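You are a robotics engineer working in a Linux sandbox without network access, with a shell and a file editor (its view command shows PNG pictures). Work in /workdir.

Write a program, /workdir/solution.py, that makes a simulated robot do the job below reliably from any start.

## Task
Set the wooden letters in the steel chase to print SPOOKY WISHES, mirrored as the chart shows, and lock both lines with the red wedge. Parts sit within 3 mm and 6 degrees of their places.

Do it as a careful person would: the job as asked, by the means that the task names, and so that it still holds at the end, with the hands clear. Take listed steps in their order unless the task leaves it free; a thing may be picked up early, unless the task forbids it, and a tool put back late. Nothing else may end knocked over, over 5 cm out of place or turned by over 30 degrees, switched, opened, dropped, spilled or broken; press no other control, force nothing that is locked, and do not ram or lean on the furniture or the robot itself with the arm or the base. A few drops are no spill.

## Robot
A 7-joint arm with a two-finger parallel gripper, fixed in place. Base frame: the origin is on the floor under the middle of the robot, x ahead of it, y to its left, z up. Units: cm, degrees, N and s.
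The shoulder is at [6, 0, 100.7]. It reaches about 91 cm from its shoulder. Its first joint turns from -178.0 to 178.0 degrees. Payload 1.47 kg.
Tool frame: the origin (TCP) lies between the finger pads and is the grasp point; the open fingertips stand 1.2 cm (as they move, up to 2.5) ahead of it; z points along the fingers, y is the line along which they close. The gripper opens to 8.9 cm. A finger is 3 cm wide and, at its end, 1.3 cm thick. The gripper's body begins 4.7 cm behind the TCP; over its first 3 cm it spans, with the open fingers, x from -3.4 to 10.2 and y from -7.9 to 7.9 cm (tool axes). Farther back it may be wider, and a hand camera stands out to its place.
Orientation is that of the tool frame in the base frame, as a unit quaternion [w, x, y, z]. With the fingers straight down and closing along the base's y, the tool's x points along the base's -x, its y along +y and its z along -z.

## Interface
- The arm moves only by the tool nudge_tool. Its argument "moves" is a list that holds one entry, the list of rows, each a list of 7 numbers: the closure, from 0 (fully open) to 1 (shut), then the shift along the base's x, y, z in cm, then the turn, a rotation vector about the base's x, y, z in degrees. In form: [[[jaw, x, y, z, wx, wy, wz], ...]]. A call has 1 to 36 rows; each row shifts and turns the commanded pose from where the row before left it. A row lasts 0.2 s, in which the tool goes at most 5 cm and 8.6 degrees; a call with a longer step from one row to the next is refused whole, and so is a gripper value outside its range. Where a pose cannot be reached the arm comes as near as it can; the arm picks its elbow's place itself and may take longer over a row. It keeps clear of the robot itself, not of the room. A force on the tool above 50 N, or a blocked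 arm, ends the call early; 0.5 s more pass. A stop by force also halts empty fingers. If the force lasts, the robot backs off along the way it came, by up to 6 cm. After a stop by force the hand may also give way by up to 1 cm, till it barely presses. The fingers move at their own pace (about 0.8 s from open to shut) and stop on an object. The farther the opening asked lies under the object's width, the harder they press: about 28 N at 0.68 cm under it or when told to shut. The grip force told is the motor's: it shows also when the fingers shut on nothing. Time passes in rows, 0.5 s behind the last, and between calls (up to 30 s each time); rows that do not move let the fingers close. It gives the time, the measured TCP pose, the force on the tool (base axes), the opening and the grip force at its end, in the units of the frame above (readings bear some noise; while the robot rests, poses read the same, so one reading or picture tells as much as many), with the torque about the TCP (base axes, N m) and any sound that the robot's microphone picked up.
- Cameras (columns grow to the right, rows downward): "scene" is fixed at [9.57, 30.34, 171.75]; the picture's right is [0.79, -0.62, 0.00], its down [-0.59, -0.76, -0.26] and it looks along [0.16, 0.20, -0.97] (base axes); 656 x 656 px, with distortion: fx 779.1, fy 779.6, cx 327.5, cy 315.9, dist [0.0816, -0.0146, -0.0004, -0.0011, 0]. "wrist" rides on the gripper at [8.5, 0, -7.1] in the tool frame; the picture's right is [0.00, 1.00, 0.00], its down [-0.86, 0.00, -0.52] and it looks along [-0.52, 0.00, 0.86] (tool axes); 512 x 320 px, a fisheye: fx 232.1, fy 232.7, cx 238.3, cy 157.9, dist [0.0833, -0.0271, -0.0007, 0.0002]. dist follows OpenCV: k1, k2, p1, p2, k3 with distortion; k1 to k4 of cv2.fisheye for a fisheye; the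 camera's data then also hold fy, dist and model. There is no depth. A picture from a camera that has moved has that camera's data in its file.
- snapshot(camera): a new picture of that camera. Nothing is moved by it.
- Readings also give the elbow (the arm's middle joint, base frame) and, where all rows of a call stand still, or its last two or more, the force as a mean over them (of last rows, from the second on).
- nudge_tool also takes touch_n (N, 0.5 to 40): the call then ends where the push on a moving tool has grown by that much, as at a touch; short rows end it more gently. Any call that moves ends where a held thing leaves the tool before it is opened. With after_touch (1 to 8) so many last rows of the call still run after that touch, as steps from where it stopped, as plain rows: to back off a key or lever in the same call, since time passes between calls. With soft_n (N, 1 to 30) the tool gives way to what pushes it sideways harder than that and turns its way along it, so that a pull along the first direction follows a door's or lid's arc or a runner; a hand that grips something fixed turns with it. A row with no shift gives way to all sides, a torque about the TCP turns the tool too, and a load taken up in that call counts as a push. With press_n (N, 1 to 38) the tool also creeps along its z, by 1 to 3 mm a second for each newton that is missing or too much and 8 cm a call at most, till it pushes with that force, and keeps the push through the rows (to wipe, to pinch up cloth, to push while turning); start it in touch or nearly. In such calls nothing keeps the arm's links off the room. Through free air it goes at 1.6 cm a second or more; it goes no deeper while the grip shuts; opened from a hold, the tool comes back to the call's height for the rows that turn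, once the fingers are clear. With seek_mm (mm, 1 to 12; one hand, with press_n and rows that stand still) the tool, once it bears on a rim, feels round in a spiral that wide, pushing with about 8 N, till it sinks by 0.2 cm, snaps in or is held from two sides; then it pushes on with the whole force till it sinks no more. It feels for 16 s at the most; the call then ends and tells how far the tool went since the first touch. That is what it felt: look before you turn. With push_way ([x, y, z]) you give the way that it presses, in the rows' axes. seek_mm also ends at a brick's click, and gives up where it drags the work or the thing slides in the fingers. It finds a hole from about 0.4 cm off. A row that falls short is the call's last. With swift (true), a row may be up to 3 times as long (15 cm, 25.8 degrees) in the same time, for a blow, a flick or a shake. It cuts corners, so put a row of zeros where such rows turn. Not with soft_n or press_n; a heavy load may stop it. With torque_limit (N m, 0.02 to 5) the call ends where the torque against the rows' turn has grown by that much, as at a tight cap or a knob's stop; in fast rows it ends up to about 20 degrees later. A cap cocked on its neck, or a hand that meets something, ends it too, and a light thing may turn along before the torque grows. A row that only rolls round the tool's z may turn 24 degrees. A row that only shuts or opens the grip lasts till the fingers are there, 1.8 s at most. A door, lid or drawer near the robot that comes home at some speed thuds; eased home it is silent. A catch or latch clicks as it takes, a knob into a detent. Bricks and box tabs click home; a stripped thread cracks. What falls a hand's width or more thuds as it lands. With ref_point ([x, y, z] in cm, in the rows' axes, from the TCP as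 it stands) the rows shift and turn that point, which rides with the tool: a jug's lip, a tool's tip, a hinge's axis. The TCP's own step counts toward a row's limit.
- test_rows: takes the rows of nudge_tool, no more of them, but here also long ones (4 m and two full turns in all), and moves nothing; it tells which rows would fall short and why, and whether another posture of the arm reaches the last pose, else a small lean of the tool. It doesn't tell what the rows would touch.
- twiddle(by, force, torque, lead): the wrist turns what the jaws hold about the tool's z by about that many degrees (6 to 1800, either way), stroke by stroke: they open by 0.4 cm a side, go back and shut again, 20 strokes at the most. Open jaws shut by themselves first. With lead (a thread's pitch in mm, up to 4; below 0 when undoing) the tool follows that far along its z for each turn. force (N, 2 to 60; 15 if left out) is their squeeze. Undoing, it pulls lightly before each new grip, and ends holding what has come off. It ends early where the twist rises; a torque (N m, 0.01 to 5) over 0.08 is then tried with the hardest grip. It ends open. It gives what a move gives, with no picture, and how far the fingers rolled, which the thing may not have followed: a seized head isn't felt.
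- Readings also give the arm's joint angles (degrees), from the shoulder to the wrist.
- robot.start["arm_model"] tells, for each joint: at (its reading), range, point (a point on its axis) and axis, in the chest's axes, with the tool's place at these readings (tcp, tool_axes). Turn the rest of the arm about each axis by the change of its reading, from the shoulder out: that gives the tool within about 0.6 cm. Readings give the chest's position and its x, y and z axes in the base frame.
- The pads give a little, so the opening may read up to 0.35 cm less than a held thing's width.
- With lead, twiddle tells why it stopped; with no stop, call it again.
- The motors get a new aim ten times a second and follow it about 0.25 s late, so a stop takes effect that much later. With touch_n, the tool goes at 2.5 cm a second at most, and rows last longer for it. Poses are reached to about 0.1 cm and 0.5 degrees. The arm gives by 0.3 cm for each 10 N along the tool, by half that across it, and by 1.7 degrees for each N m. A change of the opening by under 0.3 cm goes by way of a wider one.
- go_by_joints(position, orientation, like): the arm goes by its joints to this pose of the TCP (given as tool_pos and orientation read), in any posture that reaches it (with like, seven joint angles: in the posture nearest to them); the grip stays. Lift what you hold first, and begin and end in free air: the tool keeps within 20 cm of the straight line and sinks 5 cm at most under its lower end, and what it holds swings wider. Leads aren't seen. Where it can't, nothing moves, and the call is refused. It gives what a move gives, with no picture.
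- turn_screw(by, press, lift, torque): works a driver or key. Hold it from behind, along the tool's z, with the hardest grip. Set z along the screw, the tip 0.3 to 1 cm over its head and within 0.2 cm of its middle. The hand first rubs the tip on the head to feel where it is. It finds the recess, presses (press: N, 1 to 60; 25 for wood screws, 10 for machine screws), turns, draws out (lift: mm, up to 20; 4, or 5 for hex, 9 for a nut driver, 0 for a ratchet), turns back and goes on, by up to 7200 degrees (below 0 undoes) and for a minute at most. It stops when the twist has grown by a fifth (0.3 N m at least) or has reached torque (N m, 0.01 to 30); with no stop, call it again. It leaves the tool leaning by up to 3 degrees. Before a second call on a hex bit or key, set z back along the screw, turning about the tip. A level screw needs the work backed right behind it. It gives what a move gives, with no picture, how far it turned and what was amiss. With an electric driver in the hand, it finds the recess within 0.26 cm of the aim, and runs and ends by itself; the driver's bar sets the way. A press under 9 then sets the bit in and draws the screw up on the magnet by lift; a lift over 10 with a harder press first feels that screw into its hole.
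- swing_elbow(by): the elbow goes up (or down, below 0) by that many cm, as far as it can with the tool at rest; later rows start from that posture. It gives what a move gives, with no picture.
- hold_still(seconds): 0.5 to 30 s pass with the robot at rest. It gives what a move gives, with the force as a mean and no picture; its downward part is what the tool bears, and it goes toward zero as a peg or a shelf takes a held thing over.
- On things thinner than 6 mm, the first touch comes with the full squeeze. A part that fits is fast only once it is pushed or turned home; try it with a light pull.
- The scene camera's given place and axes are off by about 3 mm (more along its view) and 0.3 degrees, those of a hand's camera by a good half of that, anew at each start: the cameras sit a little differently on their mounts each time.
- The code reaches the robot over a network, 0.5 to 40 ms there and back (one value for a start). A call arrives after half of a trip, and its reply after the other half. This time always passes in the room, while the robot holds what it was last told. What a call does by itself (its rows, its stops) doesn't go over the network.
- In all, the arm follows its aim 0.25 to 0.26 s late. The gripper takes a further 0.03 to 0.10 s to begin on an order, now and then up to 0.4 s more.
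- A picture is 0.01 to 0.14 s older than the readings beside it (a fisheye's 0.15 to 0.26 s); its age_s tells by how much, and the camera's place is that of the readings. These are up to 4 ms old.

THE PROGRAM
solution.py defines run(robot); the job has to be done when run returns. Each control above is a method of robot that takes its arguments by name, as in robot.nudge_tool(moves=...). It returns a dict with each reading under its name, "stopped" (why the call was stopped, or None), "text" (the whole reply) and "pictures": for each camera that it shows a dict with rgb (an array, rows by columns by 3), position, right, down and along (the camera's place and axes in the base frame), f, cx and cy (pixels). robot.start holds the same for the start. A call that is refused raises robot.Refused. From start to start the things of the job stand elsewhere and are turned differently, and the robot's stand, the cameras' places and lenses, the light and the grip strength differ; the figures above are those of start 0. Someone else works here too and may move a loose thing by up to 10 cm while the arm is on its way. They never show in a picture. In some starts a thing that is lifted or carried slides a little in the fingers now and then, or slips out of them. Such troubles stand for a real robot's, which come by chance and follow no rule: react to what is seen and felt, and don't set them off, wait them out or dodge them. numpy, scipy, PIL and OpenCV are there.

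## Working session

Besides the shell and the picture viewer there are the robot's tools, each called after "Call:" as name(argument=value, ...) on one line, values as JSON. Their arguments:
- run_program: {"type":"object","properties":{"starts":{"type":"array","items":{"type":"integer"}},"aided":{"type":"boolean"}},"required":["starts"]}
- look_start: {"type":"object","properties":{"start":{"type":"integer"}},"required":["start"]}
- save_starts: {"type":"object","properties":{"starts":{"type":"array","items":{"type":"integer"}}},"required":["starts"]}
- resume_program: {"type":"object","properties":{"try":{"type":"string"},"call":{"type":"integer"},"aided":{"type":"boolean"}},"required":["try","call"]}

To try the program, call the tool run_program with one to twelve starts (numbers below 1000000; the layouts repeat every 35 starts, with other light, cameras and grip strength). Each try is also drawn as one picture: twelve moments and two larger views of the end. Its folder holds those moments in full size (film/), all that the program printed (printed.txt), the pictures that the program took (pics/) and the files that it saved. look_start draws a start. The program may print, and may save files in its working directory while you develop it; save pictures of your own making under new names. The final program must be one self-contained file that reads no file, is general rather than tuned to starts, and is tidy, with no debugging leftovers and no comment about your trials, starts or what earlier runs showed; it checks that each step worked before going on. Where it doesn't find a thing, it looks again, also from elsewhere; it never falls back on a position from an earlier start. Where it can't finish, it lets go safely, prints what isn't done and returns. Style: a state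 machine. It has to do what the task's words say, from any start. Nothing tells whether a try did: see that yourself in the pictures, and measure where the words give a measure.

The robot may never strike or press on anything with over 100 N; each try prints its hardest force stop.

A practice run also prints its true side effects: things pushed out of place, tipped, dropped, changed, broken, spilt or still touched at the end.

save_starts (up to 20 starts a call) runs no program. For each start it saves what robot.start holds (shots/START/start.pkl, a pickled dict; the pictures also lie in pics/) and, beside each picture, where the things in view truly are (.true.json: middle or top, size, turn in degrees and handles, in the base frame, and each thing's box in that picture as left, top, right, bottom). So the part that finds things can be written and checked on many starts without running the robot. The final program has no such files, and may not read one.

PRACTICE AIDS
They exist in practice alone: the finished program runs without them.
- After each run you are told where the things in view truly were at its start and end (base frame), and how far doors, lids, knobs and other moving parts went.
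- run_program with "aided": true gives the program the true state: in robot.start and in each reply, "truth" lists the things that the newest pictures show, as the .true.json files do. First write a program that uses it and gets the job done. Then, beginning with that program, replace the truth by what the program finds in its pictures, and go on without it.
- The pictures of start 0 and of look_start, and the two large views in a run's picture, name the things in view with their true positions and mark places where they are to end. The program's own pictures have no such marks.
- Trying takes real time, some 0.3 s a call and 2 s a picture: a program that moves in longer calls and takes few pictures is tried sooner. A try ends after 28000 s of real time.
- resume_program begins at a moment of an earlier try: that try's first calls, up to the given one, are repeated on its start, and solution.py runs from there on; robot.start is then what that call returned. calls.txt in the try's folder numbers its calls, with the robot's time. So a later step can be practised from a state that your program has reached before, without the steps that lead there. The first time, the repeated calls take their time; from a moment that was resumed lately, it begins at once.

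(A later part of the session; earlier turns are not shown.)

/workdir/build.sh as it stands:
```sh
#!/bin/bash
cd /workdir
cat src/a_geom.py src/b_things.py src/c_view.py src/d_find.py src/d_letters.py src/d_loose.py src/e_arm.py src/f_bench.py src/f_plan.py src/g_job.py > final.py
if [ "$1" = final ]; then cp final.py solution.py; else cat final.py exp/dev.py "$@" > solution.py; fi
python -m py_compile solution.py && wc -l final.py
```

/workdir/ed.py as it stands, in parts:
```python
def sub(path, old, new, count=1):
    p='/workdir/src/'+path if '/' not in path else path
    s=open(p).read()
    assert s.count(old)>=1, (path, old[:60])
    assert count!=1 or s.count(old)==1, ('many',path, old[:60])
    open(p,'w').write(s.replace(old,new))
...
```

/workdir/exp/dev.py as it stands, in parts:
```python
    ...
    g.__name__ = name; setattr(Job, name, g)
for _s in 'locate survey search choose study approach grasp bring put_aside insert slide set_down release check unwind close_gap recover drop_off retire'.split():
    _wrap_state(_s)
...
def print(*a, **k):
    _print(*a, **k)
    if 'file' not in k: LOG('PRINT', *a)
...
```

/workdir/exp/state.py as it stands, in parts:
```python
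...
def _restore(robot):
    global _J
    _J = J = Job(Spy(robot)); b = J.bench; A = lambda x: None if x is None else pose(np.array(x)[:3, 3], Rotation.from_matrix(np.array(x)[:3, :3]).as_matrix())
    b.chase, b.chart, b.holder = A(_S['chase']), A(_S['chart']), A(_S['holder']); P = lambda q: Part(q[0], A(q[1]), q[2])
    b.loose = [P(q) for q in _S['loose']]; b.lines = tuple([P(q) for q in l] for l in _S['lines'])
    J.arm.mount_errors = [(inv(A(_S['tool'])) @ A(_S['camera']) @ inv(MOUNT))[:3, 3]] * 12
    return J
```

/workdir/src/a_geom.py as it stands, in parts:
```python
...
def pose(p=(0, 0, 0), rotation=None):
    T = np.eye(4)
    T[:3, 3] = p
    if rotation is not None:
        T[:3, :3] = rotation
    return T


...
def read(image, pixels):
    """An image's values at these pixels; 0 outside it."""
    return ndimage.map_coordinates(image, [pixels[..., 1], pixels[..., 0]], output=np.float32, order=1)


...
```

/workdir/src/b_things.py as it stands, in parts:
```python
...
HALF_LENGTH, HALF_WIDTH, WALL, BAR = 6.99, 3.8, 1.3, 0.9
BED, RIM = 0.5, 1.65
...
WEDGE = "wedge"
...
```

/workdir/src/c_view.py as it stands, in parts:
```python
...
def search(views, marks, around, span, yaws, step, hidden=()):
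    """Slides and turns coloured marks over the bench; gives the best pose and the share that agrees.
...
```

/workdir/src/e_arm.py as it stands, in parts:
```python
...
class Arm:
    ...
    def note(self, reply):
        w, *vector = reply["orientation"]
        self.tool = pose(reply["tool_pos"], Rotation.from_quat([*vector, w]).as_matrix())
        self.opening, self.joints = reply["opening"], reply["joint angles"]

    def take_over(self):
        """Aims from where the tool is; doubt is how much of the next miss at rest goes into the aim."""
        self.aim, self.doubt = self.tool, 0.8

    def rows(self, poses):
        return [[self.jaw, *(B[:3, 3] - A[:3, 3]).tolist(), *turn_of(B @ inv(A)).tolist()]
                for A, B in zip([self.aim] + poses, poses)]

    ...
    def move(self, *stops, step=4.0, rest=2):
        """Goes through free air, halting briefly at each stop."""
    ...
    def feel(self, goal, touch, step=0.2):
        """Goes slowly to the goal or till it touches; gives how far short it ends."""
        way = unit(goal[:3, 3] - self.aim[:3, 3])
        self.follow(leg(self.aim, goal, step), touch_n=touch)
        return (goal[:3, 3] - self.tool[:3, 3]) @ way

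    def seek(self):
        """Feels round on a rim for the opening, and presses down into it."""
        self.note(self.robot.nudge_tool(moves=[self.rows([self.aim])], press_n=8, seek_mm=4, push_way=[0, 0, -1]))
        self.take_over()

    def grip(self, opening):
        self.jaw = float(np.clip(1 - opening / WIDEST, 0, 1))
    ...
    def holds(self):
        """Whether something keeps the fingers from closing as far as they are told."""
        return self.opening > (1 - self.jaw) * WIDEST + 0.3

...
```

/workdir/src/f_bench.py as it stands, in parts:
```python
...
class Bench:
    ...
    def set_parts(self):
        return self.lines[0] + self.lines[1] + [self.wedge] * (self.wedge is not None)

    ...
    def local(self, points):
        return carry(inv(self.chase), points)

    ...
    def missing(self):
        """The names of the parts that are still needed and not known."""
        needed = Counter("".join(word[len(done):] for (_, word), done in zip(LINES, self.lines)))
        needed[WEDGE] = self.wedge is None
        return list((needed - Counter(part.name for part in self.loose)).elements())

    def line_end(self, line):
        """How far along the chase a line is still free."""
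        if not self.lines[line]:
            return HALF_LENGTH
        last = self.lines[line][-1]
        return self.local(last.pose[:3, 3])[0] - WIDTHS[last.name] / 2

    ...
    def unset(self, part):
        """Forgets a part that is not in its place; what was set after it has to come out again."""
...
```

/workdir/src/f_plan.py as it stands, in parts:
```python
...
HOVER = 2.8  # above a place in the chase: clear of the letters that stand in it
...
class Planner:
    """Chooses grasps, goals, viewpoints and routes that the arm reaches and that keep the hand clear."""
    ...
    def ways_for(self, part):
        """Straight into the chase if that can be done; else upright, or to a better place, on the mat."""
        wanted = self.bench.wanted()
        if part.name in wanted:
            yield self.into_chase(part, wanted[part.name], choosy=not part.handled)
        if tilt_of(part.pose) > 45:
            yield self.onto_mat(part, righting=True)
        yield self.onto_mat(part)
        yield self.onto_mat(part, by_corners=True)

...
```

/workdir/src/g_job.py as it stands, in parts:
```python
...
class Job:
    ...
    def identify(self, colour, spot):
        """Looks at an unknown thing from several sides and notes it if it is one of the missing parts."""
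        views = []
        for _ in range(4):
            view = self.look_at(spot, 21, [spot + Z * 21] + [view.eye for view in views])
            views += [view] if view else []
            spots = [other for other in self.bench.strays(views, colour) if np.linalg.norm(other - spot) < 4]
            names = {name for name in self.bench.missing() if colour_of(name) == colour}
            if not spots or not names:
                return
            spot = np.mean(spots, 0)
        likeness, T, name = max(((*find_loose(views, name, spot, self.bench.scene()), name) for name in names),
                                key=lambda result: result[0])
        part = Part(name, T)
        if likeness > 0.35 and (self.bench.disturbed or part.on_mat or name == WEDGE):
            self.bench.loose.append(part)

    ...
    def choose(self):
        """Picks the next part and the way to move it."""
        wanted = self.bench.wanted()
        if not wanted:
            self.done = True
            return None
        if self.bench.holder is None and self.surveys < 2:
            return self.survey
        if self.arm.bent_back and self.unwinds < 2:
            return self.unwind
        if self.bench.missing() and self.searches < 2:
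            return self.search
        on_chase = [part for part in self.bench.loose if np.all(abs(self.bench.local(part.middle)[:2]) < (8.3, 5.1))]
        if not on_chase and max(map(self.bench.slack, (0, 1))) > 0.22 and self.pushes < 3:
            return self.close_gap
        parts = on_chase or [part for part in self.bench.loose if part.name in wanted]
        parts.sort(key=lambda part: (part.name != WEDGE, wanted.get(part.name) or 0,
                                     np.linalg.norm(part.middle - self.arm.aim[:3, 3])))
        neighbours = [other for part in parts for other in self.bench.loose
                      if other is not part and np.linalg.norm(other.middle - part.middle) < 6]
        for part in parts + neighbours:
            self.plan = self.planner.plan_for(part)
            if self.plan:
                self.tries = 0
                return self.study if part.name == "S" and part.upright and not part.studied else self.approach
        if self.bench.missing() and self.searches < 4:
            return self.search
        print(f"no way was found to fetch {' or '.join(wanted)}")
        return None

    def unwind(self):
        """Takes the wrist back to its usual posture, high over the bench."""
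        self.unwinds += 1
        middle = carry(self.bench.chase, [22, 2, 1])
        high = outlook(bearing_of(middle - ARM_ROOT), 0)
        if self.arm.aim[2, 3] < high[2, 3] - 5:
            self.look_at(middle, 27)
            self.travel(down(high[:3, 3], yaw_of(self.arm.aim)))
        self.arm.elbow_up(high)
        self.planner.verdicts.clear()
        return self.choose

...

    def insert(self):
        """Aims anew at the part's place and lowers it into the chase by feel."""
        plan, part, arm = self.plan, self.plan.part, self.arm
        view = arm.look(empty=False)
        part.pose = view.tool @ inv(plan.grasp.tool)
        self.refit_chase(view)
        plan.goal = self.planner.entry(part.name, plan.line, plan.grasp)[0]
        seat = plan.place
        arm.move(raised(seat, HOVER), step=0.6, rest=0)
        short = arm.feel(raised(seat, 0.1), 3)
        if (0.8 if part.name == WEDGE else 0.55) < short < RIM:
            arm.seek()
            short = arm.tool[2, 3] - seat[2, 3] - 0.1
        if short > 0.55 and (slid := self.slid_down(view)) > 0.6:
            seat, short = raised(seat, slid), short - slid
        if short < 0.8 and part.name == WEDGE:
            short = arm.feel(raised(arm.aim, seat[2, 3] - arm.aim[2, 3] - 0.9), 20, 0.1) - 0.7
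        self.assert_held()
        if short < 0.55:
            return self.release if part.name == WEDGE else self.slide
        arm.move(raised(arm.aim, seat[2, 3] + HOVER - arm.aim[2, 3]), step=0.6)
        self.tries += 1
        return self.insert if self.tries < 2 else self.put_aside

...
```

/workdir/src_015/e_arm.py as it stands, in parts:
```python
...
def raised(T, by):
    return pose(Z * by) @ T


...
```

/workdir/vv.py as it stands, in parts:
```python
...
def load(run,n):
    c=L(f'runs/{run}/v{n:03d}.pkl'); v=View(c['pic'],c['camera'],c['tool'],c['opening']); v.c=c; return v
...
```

```bash
cd /workdir && cat exp/finger.py | head -30; python - <<'E'
import glob,re,numpy as np
for d in sorted(glob.glob('runs/02[456]_*/log.txt')):
    L=open(d).read().split('\n'); g=None
    for i,l in enumerate(L):
        if l.startswith('  plan'): g=l
        if l.startswith('INSERT'):
            m=re.search(r'G \[(.*?)\] yaw (\S+) tilt (\S+)',g); yaw=float(m.group(2)); cross=abs(abs(yaw)-90)<45
            n=l.split()[1]
            blk=[]
            for x in L[i+1:i+9]:
                if not x.startswith(' '): break
                blk.append(x)
            seek=any(' n1  ' in x for x in blk)
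            if (n=='Y' and cross) or (n=='wedge' and seek):
                print(d[5:17],n,'G',m.group(1),'t',m.group(3),'|',' '.join(re.search(r'\[.*?\]',x).group(0)+('S' if ' n1  ' in x else '') for x in blk if re.search(r's n\d',x)))
E
```

```text
def run(robot):
    global _J
    _J = J = Job(Spy(robot)); arm = J.arm
    C = J.bench.chase = np.array([[0.707599, 0.706614, -0.0, 15.842314], [-0.706614, 0.707599, -0.0, 66.731779], [0.0, 0.0, 1.0, 74.999999], [0.0, 0.0, 0.0, 1.0]])
    arm.elbow_up(C @ down([3, -8, 22], -90))
    def touch(T, way, far=1.6):
        arm.move(raised(T, 2), T, step=2)
        arm.feel(pose(C[:3, :3] @ way * far) @ T, 3, 0.06)
        p = carry(inv(C), arm.tool[:3, 3]); f = arm.force @ C[:3, :3]
        arm.move(T, raised(T, 2), step=2)
        return p
    arm.grip(4.2); tip = finger_tip(arm.opening); h = arm.opening / 2
    arm.move(C @ down([3, -3, 10], 0))
    for depth in (0.25, 0.6, 1.0):
        T = C @ down([3, 0, RIM - depth + tip], 0)
        a, b = touch(T, Y), touch(T, -Y)
        print('depth %.2f thick %.2f (%.2f %.2f)' % (depth, 3.8 - h - (a[1] - b[1]) / 2, a[1], b[1]))
    T = C @ down([4.5, 0, RIM - .7 + tip], 0); print('-x side %.2f' % (6.99 - touch(T, X)[0]))
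    print('tip %.2f model %.2f' % (touch(C @ down([3, 0, BED + tip + .6], 0), -Z)[2] - BED, tip))
    for side in (1, -1):
      for dy in (0.85, 1.0, 1.15):
        a = touch(C @ down([3, side * (3.8 - h - dy), RIM + 0.4 + tip], 0), -Z, 1.4); print('down at %.2f (%.2f): depth %.2f' % (dy, 3.8 - h - abs(a[1]), RIM + tip - a[2]))
    arm.grip(0); tip = finger_tip(0); arm.move(C @ down([3, -7, 8], 0))
    for depth in (0.4, 1.4):
        print('shut depth %.1f thick %.2f' % (depth, -5.1 - touch(C @ down([3, -7.2, RIM - depth + tip], 0), Y)[1]))
    arm.move(C @ down([3, -7, 8], -90))
    print('+x side %.2f' % (-5.1 - touch(C @ down([3, -7.4, RIM - .7 + tip], -90), Y)[1]))
024_start126 wedge G -0.   -0.21  5.26 t 10.0 | [-6.2  -0.25  8.58] [-6.25 -0.24  7.2 ] [-6.19 -0.67  6.09]S [-6.31 -0.57  6.06]
025_start147 wedge G -0.    0.    4.98 t 0.0 | [-6.36  0.12  8.48] [-6.19 -0.04  6.43] [-5.76 -0.05  5.78]S [-5.73 -0.1   5.74]
025_start164 wedge G -0.   -0.21  5.26 t 10.0 | [-6.11 -0.38  8.69] [-6.09 -0.31  6.88] [-6.21 -0.57  5.82]S [-6.18 -0.67  5.69]
026_start143 wedge G -0.3  0.   5.2 t 10.0 | [-6.32  0.06  8.41] [-6.39 -0.02  6.93] [-6.8  -0.11  5.48]S [-6.79 -0.12  5.47]
026_start145 Y G  0.   -0.    3.65 t 0.0 | [-5.81  2.38  6.9 ] [-5.89  2.35  5.12] [-5.55  2.3   4.23]S
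```

```bash
cd /workdir && cp -r src src_026 && rm -rf runs/027_start141 && python - <<'E'
from ed import sub
sub('src/e_arm.py','''    def seek(self):
        """Feels round on a rim for the opening, and presses down into it."""
        self.note(self.robot.nudge_tool(moves=[self.rows([self.aim])], press_n=8, seek_mm=4, push_way=[0, 0, -1]))
        self.take_over()

''','')
sub('src/g_job.py','''    def insert(self):
        """Aims anew''','''    def lower(self, seat):
        """Lowers the held part to its seat, or a little to either side if it bears on the rim; gives what is left."""
        arm, height = self.arm, HOVER
        for side in (0, -0.3, 0.3, 0):
            goal = pose(side * self.bench.chase[:3, 1]) @ seat
            arm.move(raised(arm.aim, seat[2, 3] + height - arm.aim[2, 3]), raised(goal, height), step=0.6, rest=0)
            short = arm.feel(raised(goal, 0.1), 8)
            if not 0.55 < short < RIM or not arm.holds():
                break
            height = short + 0.6
        return short

    def insert(self):
        """Aims anew''')
sub('src/g_job.py','''        arm.move(raised(seat, HOVER), step=0.6, rest=0)
        short = arm.feel(raised(seat, 0.1), 3)
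        if (0.8 if part.name == WEDGE else 0.55) < short < RIM:
            arm.seek()
            short = arm.tool[2, 3] - seat[2, 3] - 0.1
''','''        short = self.lower(seat)
''')
sub('src/g_job.py','''        on_chase = [part for part in self.bench.loose if np.all(abs(self.bench.local(part.middle)[:2]) < (8.3, 5.1))]
''','''        on_chase = self.bench.on_chase()
''')
sub('src/g_job.py','''        if self.bench.missing() and self.searches < 4:
            return self.search
''','''        if self.bench.missing() and self.searches < 4:
            return self.search
        if on_chase and self.bench.set_parts():
            return self.make_room
''')
sub('src/g_job.py','''    def unwind(self):''','''    def make_room(self):
        """Lets the set part come out again that stands nearest to one which is stuck on the chase."""
        stuck = self.bench.on_chase()[0]
        nearest = min(self.bench.set_parts(), key=lambda part: np.linalg.norm(part.middle - stuck.middle))
        self.bench.unset(nearest)
        self.bench.loose.append(nearest)
        return self.choose

    def unwind(self):''')
sub('src/g_job.py','''        if likeness > 0.35 and''','''        if likeness > (0.25 if self.searches else 0.35) and''')
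sub('src/f_bench.py','''    def line_end(self, line):''','''    def on_chase(self):
        """The loose parts that lie in the chase or on it."""
        outside = (HALF_LENGTH + WALL, HALF_WIDTH + WALL)
        return [part for part in self.loose if np.all(abs(self.local(part.middle)[:2]) < outside)]

    def line_end(self, line):''')
sub('src/f_plan.py','''        if part.name in wanted:
            yield self.into_chase''','''        if part.name in wanted and self.bench.on_chase() in ([], [part]):
            yield self.into_chase''')
sub('exp/dev.py','choose study','choose make_room study')
E
./build.sh; ./lg.sh 026_start144; grep -n "PRINT" runs/026_start144/log.txt | head; grep -n "^SEARCH\|^CHOOSE" runs/026_start144/log.txt | tail -5
```

```text
1984 final.py
026_start144: [wedge] sea[wedge 0.88 err 0.1 t0/0] stu #42 S [0.94S f0.006]|0 i(1.04) clo(0.01) #73 P [0.95P]x30>mat set P|0 O|10 O|10 K|10* #172 Y [0.95Y]|10 i(0.82) clo(-0.07) W|0 #224 I [0.92I]|0 {#237 403s n17  [ 2.17 -2.07  6.85]  row 17: SLIP; the c} <<#237 bring: stopped>> rec sea[I 0.81 err 0.1 t88/90] <<#264 no way was found to fetch I>> <<#265 Not finished. Set so far: SPOOKY / W; the wedge is not in.>> <<#265 time 468 calls 265 views 41>>
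287:PRINT bring: the arm was stopped on its way
311:PRINT no way was found to fetch I
314:PRINT Not finished. Set so far: SPOOKY / W; the wedge is not in.
315:PRINT time 468 calls 265 views 41
245:CHOOSE Y
272:CHOOSE W
290:CHOOSE 
291:SEARCH 
310:CHOOSE 
```

```bash
cd /workdir && cat exp/state.py | cut -c1-260; sed -n 284,312p runs/026_start144/log.txt | grep -v test | cut -c1-130
```

```text
_S = {'chase': [[0.70736, 0.70685, 0.0, 12.19708], [-0.70685, 0.70736, -0.0, 63.16868], [-0.0, -0.0, 1.0, 75.0], [0.0, 0.0, 0.0, 1.0]], 'chart': [[0.72032, 0.69364, 0.0, 12.09362], [-0.69364, 0.72032, 0.0, 77.80584], [0.0, -0.0, 1.0, 75.0], [0.0, 0.0, 0.0, 1.0
def _restore(robot):
    global _J
    _J = J = Job(Spy(robot)); b = J.bench; A = lambda x: None if x is None else pose(np.array(x)[:3, 3], Rotation.from_matrix(np.array(x)[:3, :3]).as_matrix())
    b.chase, b.chart, b.holder = A(_S['chase']), A(_S['chart']), A(_S['holder']); P = lambda q: Part(q[0], A(q[1]), q[2])
    b.loose = [P(q) for q in _S['loose']]; b.lines = tuple([P(q) for q in l] for l in _S['lines'])
    J.arm.mount_errors = [(inv(A(_S['tool'])) @ A(_S['camera']) @ inv(MOUNT))[:3, 3]] * 12
    return J
    #235 398s n5  [32.91  6.28  6.61] yaw -74.7 tilt 180 F [-1. -0.  1.] op 2.8 J [ 21 -18  60  -4]  
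BRING I
    #237 403s n17  [ 2.17 -2.07  6.85] yaw -0.1 tilt 180 F [0. 0. 1.] op 2.0 J [ 35 -30  64 -44] stopped in row 17: the held thing
PRINT bring: the arm was stopped on its way
RECOVER I
    #238 405s n7  [ 2.05 -2.14  9.63] yaw -0.1 tilt 180 F [ 1. -1.  1.] op 2.0 J [ 36 -29  68 -45]  
CHOOSE 
SEARCH 
    #241 407s n9  [ 7.58 -2.05 15.45] yaw 0.1 tilt 158 F [-1. -0.  0.] op 2.0 J [ 50 -12  52 -62]  
    #242 view 37 
    #245 414s n17  [-1.87 -4.62 13.07] yaw 30.0 tilt 155 F [-1. -0.  0.] op 2.0 J [ 32 -49  85 -61]  
    #246 view 38 
    #253 420s n13  [ 2.17 -6.77 13.01] yaw 89.8 tilt 155 F [-0.  0. -0.] op 2.0 J [  48  -58   44 -105]  
    #254 view 39 
    #259 430s n34  [ 3.1  -1.01 13.78] yaw -120.1 tilt 172 F [0. 1. 0.] op 2.0 J [ 23 -11  79  63]  
    #260 view 40 
    #263 436s n15  [ 6.78 -2.24 12.95] yaw -180.0 tilt 155 F [-1. -0.  0.] op 2.0 J [ 22  16  48 100]  
    #264 view 41 
      find_loose I 0.81 err 0.1 t88/90 | [ 3.42 -2.29  1.66] yaw 173.2 tilt 88 spot [22.380630975792783, 64.41900326019746, 76.399
  loose E[20. -5.]0/0.85 S[44.  7.]0/0.89 S[12.  5.]0/0.86 H[18.  7.]0/0.85 wedge[32. -6.]0/0.00 I[ 2. -2.]88/0.00 missing []
CHOOSE 
PRINT no way was found to fetch I
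RETIRE 
```

```bash
cd /workdir && cat > mkstate.py <<'E'
import sys,pickle,numpy as np
d=pickle.load(open('runs/%s/v%03d.pkl'%(sys.argv[1],int(sys.argv[2])),'rb'))
def c(x):
    if isinstance(x,np.ndarray): return x.round(5).tolist()
    if isinstance(x,(list,tuple)): return [c(y) for y in x]
    return float(x) if isinstance(x,np.floating) else x
S={k:c(d[k]) for k in 'chase chart holder loose lines tool camera'.split()}
old=open('exp/state.py').read().split('\n')
body='\n'.join(old[1:7])
open('exp/state.py','w').write('_S = %r\n'%S+body+'''
def run(robot):
    global MOST_TROUBLES, MOST_STEPS
    MOST_TROUBLES, MOST_STEPS = 14, 330
    J = _restore(robot); J.bench.disturbed = True; J.surveys = 1; J.leads = [np.r_[J.arm.tool[:2, 3], 76]]
    J.locate = J.choose
    J.run(); print('time %.0f calls %d views %d' % (_t[0], _J.robot.calls, _n[0]))
''')
E
python mkstate.py 026_start144 37 && sed -n 2,8p exp/state.py | cut -c1-80 && ./build.sh exp/state.py
```

```text
def _restore(robot):
    global _J
    _J = J = Job(Spy(robot)); b = J.bench; A = lambda x: None if x is None else 
    b.chase, b.chart, b.holder = A(_S['chase']), A(_S['chart']), A(_S['holder'])
    b.loose = [P(q) for q in _S['loose']]; b.lines = tuple([P(q) for q in l] for
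    J.arm.mount_errors = [(inv(A(_S['tool'])) @ A(_S['camera']) @ inv(MOUNT))[:3
def run(robot):
1984 final.py
```

Call:
resume_program(try="026_start144", call=238, aided=true)

```text
start 144: the program crashed; ended at 404 s after 0 calls; force stops 0; side effects: none; picture: runs/028_start144/film.png
truly, at the start (base frame, cm): letter s block middle [59.2, 40.7, 76.2], turned -114.0 degrees; letter p block middle [45.9, 66.0, 76.2], turned 166.0 degrees; letter o block middle [41.4, 51.4, 76.2], turned 144.0 degrees; letter o block middle [45.4, 44.2, 76.2], turned -44.0 degrees; letter k block middle [57.1, 47.2, 76.2], turned 129.0 degrees; letter y block middle [36.2, 53.4, 76.2], turned 75.0 degrees; letter w block middle [51.4, 33.6, 76.2], turned -92.0 degrees; letter i block middle [49.9, 46.9, 76.2], turned -120.0 degrees; letter s block middle [29.6, 52.0, 76.2], turned 115.0 degrees; letter h block middle [40.9, 58.8, 76.2], turned 148.0 degrees; letter e block middle [33.7, 48.8, 76.2], turned -168.0 degrees; letter s block middle [34.6, 62.0, 76.2], turned 175.0 degrees; locking wedge middle [41.2, 39.4, 77.0], turned -106.0 degrees
truly, at the end (base frame, cm): letter s block middle [59.2, 40.7, 76.2], turned -114.0 degrees; letter p block middle [27.5, 65.4, 76.7], turned -45.0 degrees; letter o block middle [26.1, 66.8, 76.7], turned 135.0 degrees; letter o block middle [24.6, 68.3, 76.7], turned 135.0 degrees; letter k block middle [23.1, 69.8, 76.7], turned -45.0 degrees; letter y block middle [21.5, 71.4, 76.7], turned -45.0 degrees; letter w block middle [24.9, 61.3, 76.7], turned -44.0 degrees; letter i block middle [21.8, 64.6, 76.7], turned -127.0 degrees; letter s block middle [28.8, 64.1, 76.7], turned -45.0 degrees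; letter h block middle [40.9, 58.8, 76.2], turned 148.0 degrees; letter e block middle [33.7, 48.8, 76.2], turned -168.0 degrees; letter s block middle [34.6, 62.0, 76.2], turned 175.0 degrees; locking wedge middle [41.2, 39.4, 77.0], turned -106.0 degrees; type chart middle [33.5, 78.8, 83.1], turned -50.0 degrees; pen pot middle [55.5, 67.5, 79.9], turned 135.0 degrees; mounted word stamp middle [45.8, 93.0, 76.1], turned 177.0 degrees
truly, parts that move: desk lamp switch slides from 0 (shut) to 2 (open) mm: -0 at the start, -0 to -0 on the way, -0 at the end
Traceback (most recent call last):
  File "solution.py", line 2071, in run
    J = _restore(robot); J.bench.disturbed = True; J.surveys = 1; J.leads = [np.r_[J.arm.tool[:2, 3], 76]]
                         ^^^^^^^
AttributeError: 'NoneType' object has no attribute 'bench'
```

```bash
cd /workdir && rm -rf runs/028_start144 && sed -i "s/body='\\\\n'.join(old\[1:7\])/body='\\\\n'.join(old[1:7])+'\\\\n    return J'/" mkstate.py && python mkstate.py 026_start144 37 && sed -n 7,9p exp/state.py | cut -c1-80 && ./build.sh exp/state.py
```

```text
    J.arm.mount_errors = [(inv(A(_S['tool'])) @ A(_S['camera']) @ inv(MOUNT))[:3
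    return J
def run(robot):
1984 final.py
```

Call:
resume_program(try="026_start144", call=238, aided=true)

```text
start 144: the program ran to its end; ended at 852 s after 281 calls; force stops 0; side effects: none; picture: runs/029_start144/film.png
truly, at the start (base frame, cm): letter s block middle [59.2, 40.7, 76.2], turned -114.0 degrees; letter p block middle [45.9, 66.0, 76.2], turned 166.0 degrees; letter o block middle [41.4, 51.4, 76.2], turned 144.0 degrees; letter o block middle [45.4, 44.2, 76.2], turned -44.0 degrees; letter k block middle [57.1, 47.2, 76.2], turned 129.0 degrees; letter y block middle [36.2, 53.4, 76.2], turned 75.0 degrees; letter w block middle [51.4, 33.6, 76.2], turned -92.0 degrees; letter i block middle [49.9, 46.9, 76.2], turned -120.0 degrees; letter s block middle [29.6, 52.0, 76.2], turned 115.0 degrees; letter h block middle [40.9, 58.8, 76.2], turned 148.0 degrees; letter e block middle [33.7, 48.8, 76.2], turned -168.0 degrees; letter s block middle [34.6, 62.0, 76.2], turned 175.0 degrees; locking wedge middle [41.2, 39.4, 77.0], turned -106.0 degrees
truly, at the end (base frame, cm): letter s block middle [18.1, 68.1, 76.7], turned -45.0 degrees; letter p block middle [27.5, 65.4, 76.7], turned -45.0 degrees; letter o block middle [26.1, 66.8, 76.7], turned 135.0 degrees; letter o block middle [24.6, 68.3, 76.7], turned 135.0 degrees; letter k block middle [23.1, 69.9, 76.7], turned -45.0 degrees; letter y block middle [21.5, 71.4, 76.7], turned -45.0 degrees; letter w block middle [25.0, 61.2, 76.7], turned -45.0 degrees; letter i block middle [23.5, 62.7, 76.7], turned -45.0 degrees; letter s block middle [28.8, 64.1, 76.7], turned -45.0 degrees; letter h block middle [20.9, 65.3, 76.7], turned 135.0 degrees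; letter e block middle [19.4, 66.8, 76.7], turned -45.0 degrees; letter s block middle [22.4, 63.8, 76.7], turned -45.0 degrees; locking wedge middle [18.5, 71.1, 77.5], turned 135.0 degrees; type chart middle [33.5, 78.8, 83.1], turned -50.0 degrees; pen pot middle [55.5, 67.5, 79.9], turned 135.0 degrees; mounted word stamp middle [45.8, 93.0, 76.1], turned 177.0 degrees
truly, parts that move: desk lamp switch slides from 0 (shut) to 2 (open) mm: -0 at the start, -0 to -0 on the way, -0 at the end
bring: the arm was stopped on its way
SPOOKY WISHES is set and locked.
time 852 calls 281 views 41
```

```bash
cd /workdir && rm -rf runs/*/pics; ./lg.sh 029_start144; echo; grep -A12 "^INSERT" runs/029_start144/log.txt | grep -E "INSERT|s n1?[0-9] 8" | cut -c1-75
```

```text
029_start144:  sea[I 0.80 err 0.2 t97/90] #29 I |90>mat set sea[I 0.77 err 0.1 t90/90] #66 I |70>mat set I|0 stu S|0 H|0 E|0 stu #182 S [0.92S f0.017]|10 i(0.60) clo(-0.06) #222 wedge x10 {#235 768s n22  [ 5.51 -2.52  9.81]  row 14: SLIP; the c} <<#235 bring: stopped>> rec sea[wedge 0.86 err 0.1 t0/0] #257 wedge x10 i(-0.09) <<#281 DONE>> <<#281 time 852 calls 281 views 41>>

INSERT I
    #100 586s n14 8 [ 1.92 -2.31  4.4 ] yaw -0.1 tilt 180 F [-0.  2. -0.] o
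INSERT S
    #125 621s n14 8 [ 0.56 -2.37  4.43] yaw 0.3 tilt 180 F [0. 2. 1.] op 2.
INSERT H
    #145 647s n14 8 [-1.09 -2.32  4.28] yaw -0.1 tilt 180 F [ 0. -1.  1.] o
INSERT E
    #165 676s n14 8 [-3.74 -2.16  5.18] yaw 0.0 tilt 180 F [-1. -1.  1.] op
    #167 680s n8 8 [-3.69 -2.61  5.42] yaw -0.1 tilt 180 F [1. 0. 1.] op 2.
    #169 683s n9 8 [-3.67 -2.26  4.35] yaw 0.0 tilt 179 F [-1. -3.  0.] op 
INSERT S
    #198 719s n14 8 [-4.99 -2.28  4.87] yaw -0.1 tilt 170 F [-0.  3. -0.] o
INSERT wedge
    #273 839s n14 8 [-6.33 -0.29  6.3 ] yaw -89.8 tilt 170 F [ 1. -3.  3.] 
```

```bash
cd /workdir && cat > exp/force_room.py <<'E'

_pf = Planner.plan_for
def _pf2(self, part):
    if part.name == 'I' and part in self.bench.on_chase() and any(np.linalg.norm(q.middle - part.middle) < 5.2 for q in self.bench.set_parts() + self.bench.loose if q is not part and q.name in 'WK'): return None
    return _pf(self, part)
Planner.plan_for = _pf2
E
./build.sh exp/state.py exp/force_room.py
```

```text
1984 final.py
```

Call:
resume_program(try="026_start144", call=238, aided=true)

```text
start 144: the program ran to its end; ended at 836 s after 283 calls; force stops 0; side effects: none; picture: runs/030_start144/film.png
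truly, at the start (base frame, cm): letter s block middle [59.2, 40.7, 76.2], turned -114.0 degrees; letter p block middle [45.9, 66.0, 76.2], turned 166.0 degrees; letter o block middle [41.4, 51.4, 76.2], turned 144.0 degrees; letter o block middle [45.4, 44.2, 76.2], turned -44.0 degrees; letter k block middle [57.1, 47.2, 76.2], turned 129.0 degrees; letter y block middle [36.2, 53.4, 76.2], turned 75.0 degrees; letter w block middle [51.4, 33.6, 76.2], turned -92.0 degrees; letter i block middle [49.9, 46.9, 76.2], turned -120.0 degrees; letter s block middle [29.6, 52.0, 76.2], turned 115.0 degrees; letter h block middle [40.9, 58.8, 76.2], turned 148.0 degrees; letter e block middle [33.7, 48.8, 76.2], turned -168.0 degrees; letter s block middle [34.6, 62.0, 76.2], turned 175.0 degrees; locking wedge middle [41.2, 39.4, 77.0], turned -106.0 degrees
truly, at the end (base frame, cm): letter s block middle [18.1, 68.1, 76.7], turned -45.0 degrees; letter p block middle [27.5, 65.4, 76.7], turned -45.0 degrees; letter o block middle [26.1, 66.8, 76.7], turned 135.0 degrees; letter o block middle [24.6, 68.3, 76.7], turned 135.0 degrees; letter k block middle [23.1, 69.8, 76.7], turned -45.0 degrees; letter y block middle [21.5, 71.4, 76.7], turned -45.0 degrees; letter w block middle [25.0, 61.2, 76.7], turned -45.0 degrees; letter i block middle [23.5, 62.7, 76.7], turned -45.0 degrees; letter s block middle [28.8, 64.1, 76.7], turned -45.0 degrees; letter h block middle [20.9, 65.3, 76.7], turned 135.0 degrees; letter e block middle [19.4, 66.8, 76.7], turned -45.0 degrees; letter s block middle [22.4, 63.8, 76.7], turned -45.0 degrees; locking wedge middle [18.6, 71.1, 77.5], turned 135.0 degrees; type chart middle [33.5, 78.8, 83.1], turned -50.0 degrees; pen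 pot middle [55.5, 67.5, 79.9], turned 135.0 degrees; mounted word stamp middle [45.8, 93.0, 76.1], turned 177.0 degrees
truly, parts that move: desk lamp switch slides from 0 (shut) to 2 (open) mm: -0 at the start, -0 to -0 on the way, -0 at the end
grasp: the arm was stopped on its way
SPOOKY WISHES is set and locked.
time 836 calls 283 views 40
```

```bash
cd /workdir && rm -rf runs/*/pics; ./lg.sh 030_start144; echo; grep -c MAKE_ROOM runs/030_start144/log.txt; grep -m3 "  plan" runs/030_start144/log.txt | cut -c1-170
```

```text
030_start144:  sea[I 0.80 err 0.2 t97/90] mak #29 W [0.93W]|0>mat #34 W [0.92W]|0>mat set #51 I |90>mat set sea[I 0.77 err 0.1 t90/90] #89 W [0.94W]|0 {#100 588s n5  [13.09 -3.67  6.65]  row 5: SLIP; the com} <<#100 grasp: stopped>> rec sea W|0 #125 I |70>mat set I|0 stu S|0 H|0 E|0 stu S|20 #259 wedge x10 i(-0.03) <<#283 DONE>> <<#283 time 836 calls 283 views 40>>

1
  plan W [ 5.46 -2.35  0.5 ] yaw 0.0 tilt 0 | G [0.   0.2  4.01] yaw -90.0 tilt 0.0 op 3.8 | goal [13. -4.  0.] yaw 22.1 tilt 0 False cpu 2.8
  plan W [ 5.14 -2.31  0.5 ] yaw 0.1 tilt 0 | G [-0.    0.    4.03] yaw -0.0 tilt 0.0 op 3.5 | goal [13. -4.  0.] yaw -67.9 tilt 0 False cpu 4.6
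  plan W [ 5.24 -2.37  0.5 ] yaw 0.6 tilt 0 | G [-0.    0.    4.03] yaw -0.0 tilt 0.0 op 3.5 | goal [13. -4.  0.] yaw -67.9 tilt 0 False cpu 3.7
```

```bash
cd /workdir && ./build.sh && for d in runs/02[456]_*; do s=${d##*start}; echo -n "$s(L$((s%35))):$(grep -c 'held thing' $d/log.txt)/$(grep -c '^RECOVER' $d/log.txt) "; done; echo
```

```text
1984 final.py
107(L2):0/0 111(L6):1/2 113(L8):1/1 115(L10):0/1 117(L12):0/0 118(L13):0/1 119(L14):0/0 121(L16):0/0 125(L20):5/6 126(L21):1/1 118(L13):0/1 140(L0):0/0 147(L7):0/0 158(L18):0/0 159(L19):0/1 163(L23):3/3 164(L24):0/1 166(L26):0/0 167(L27):0/0 168(L28):0/0 169(L29):0/0 170(L30):0/0 141(L1):1/2 142(L2):0/0 143(L3):0/1 144(L4):1/1 145(L5):0/13 146(L6):5/5 148(L8):0/0 149(L9):0/0 150(L10):1/2 171(L31):0/0 173(L33):0/0 174(L34):2/2 
```

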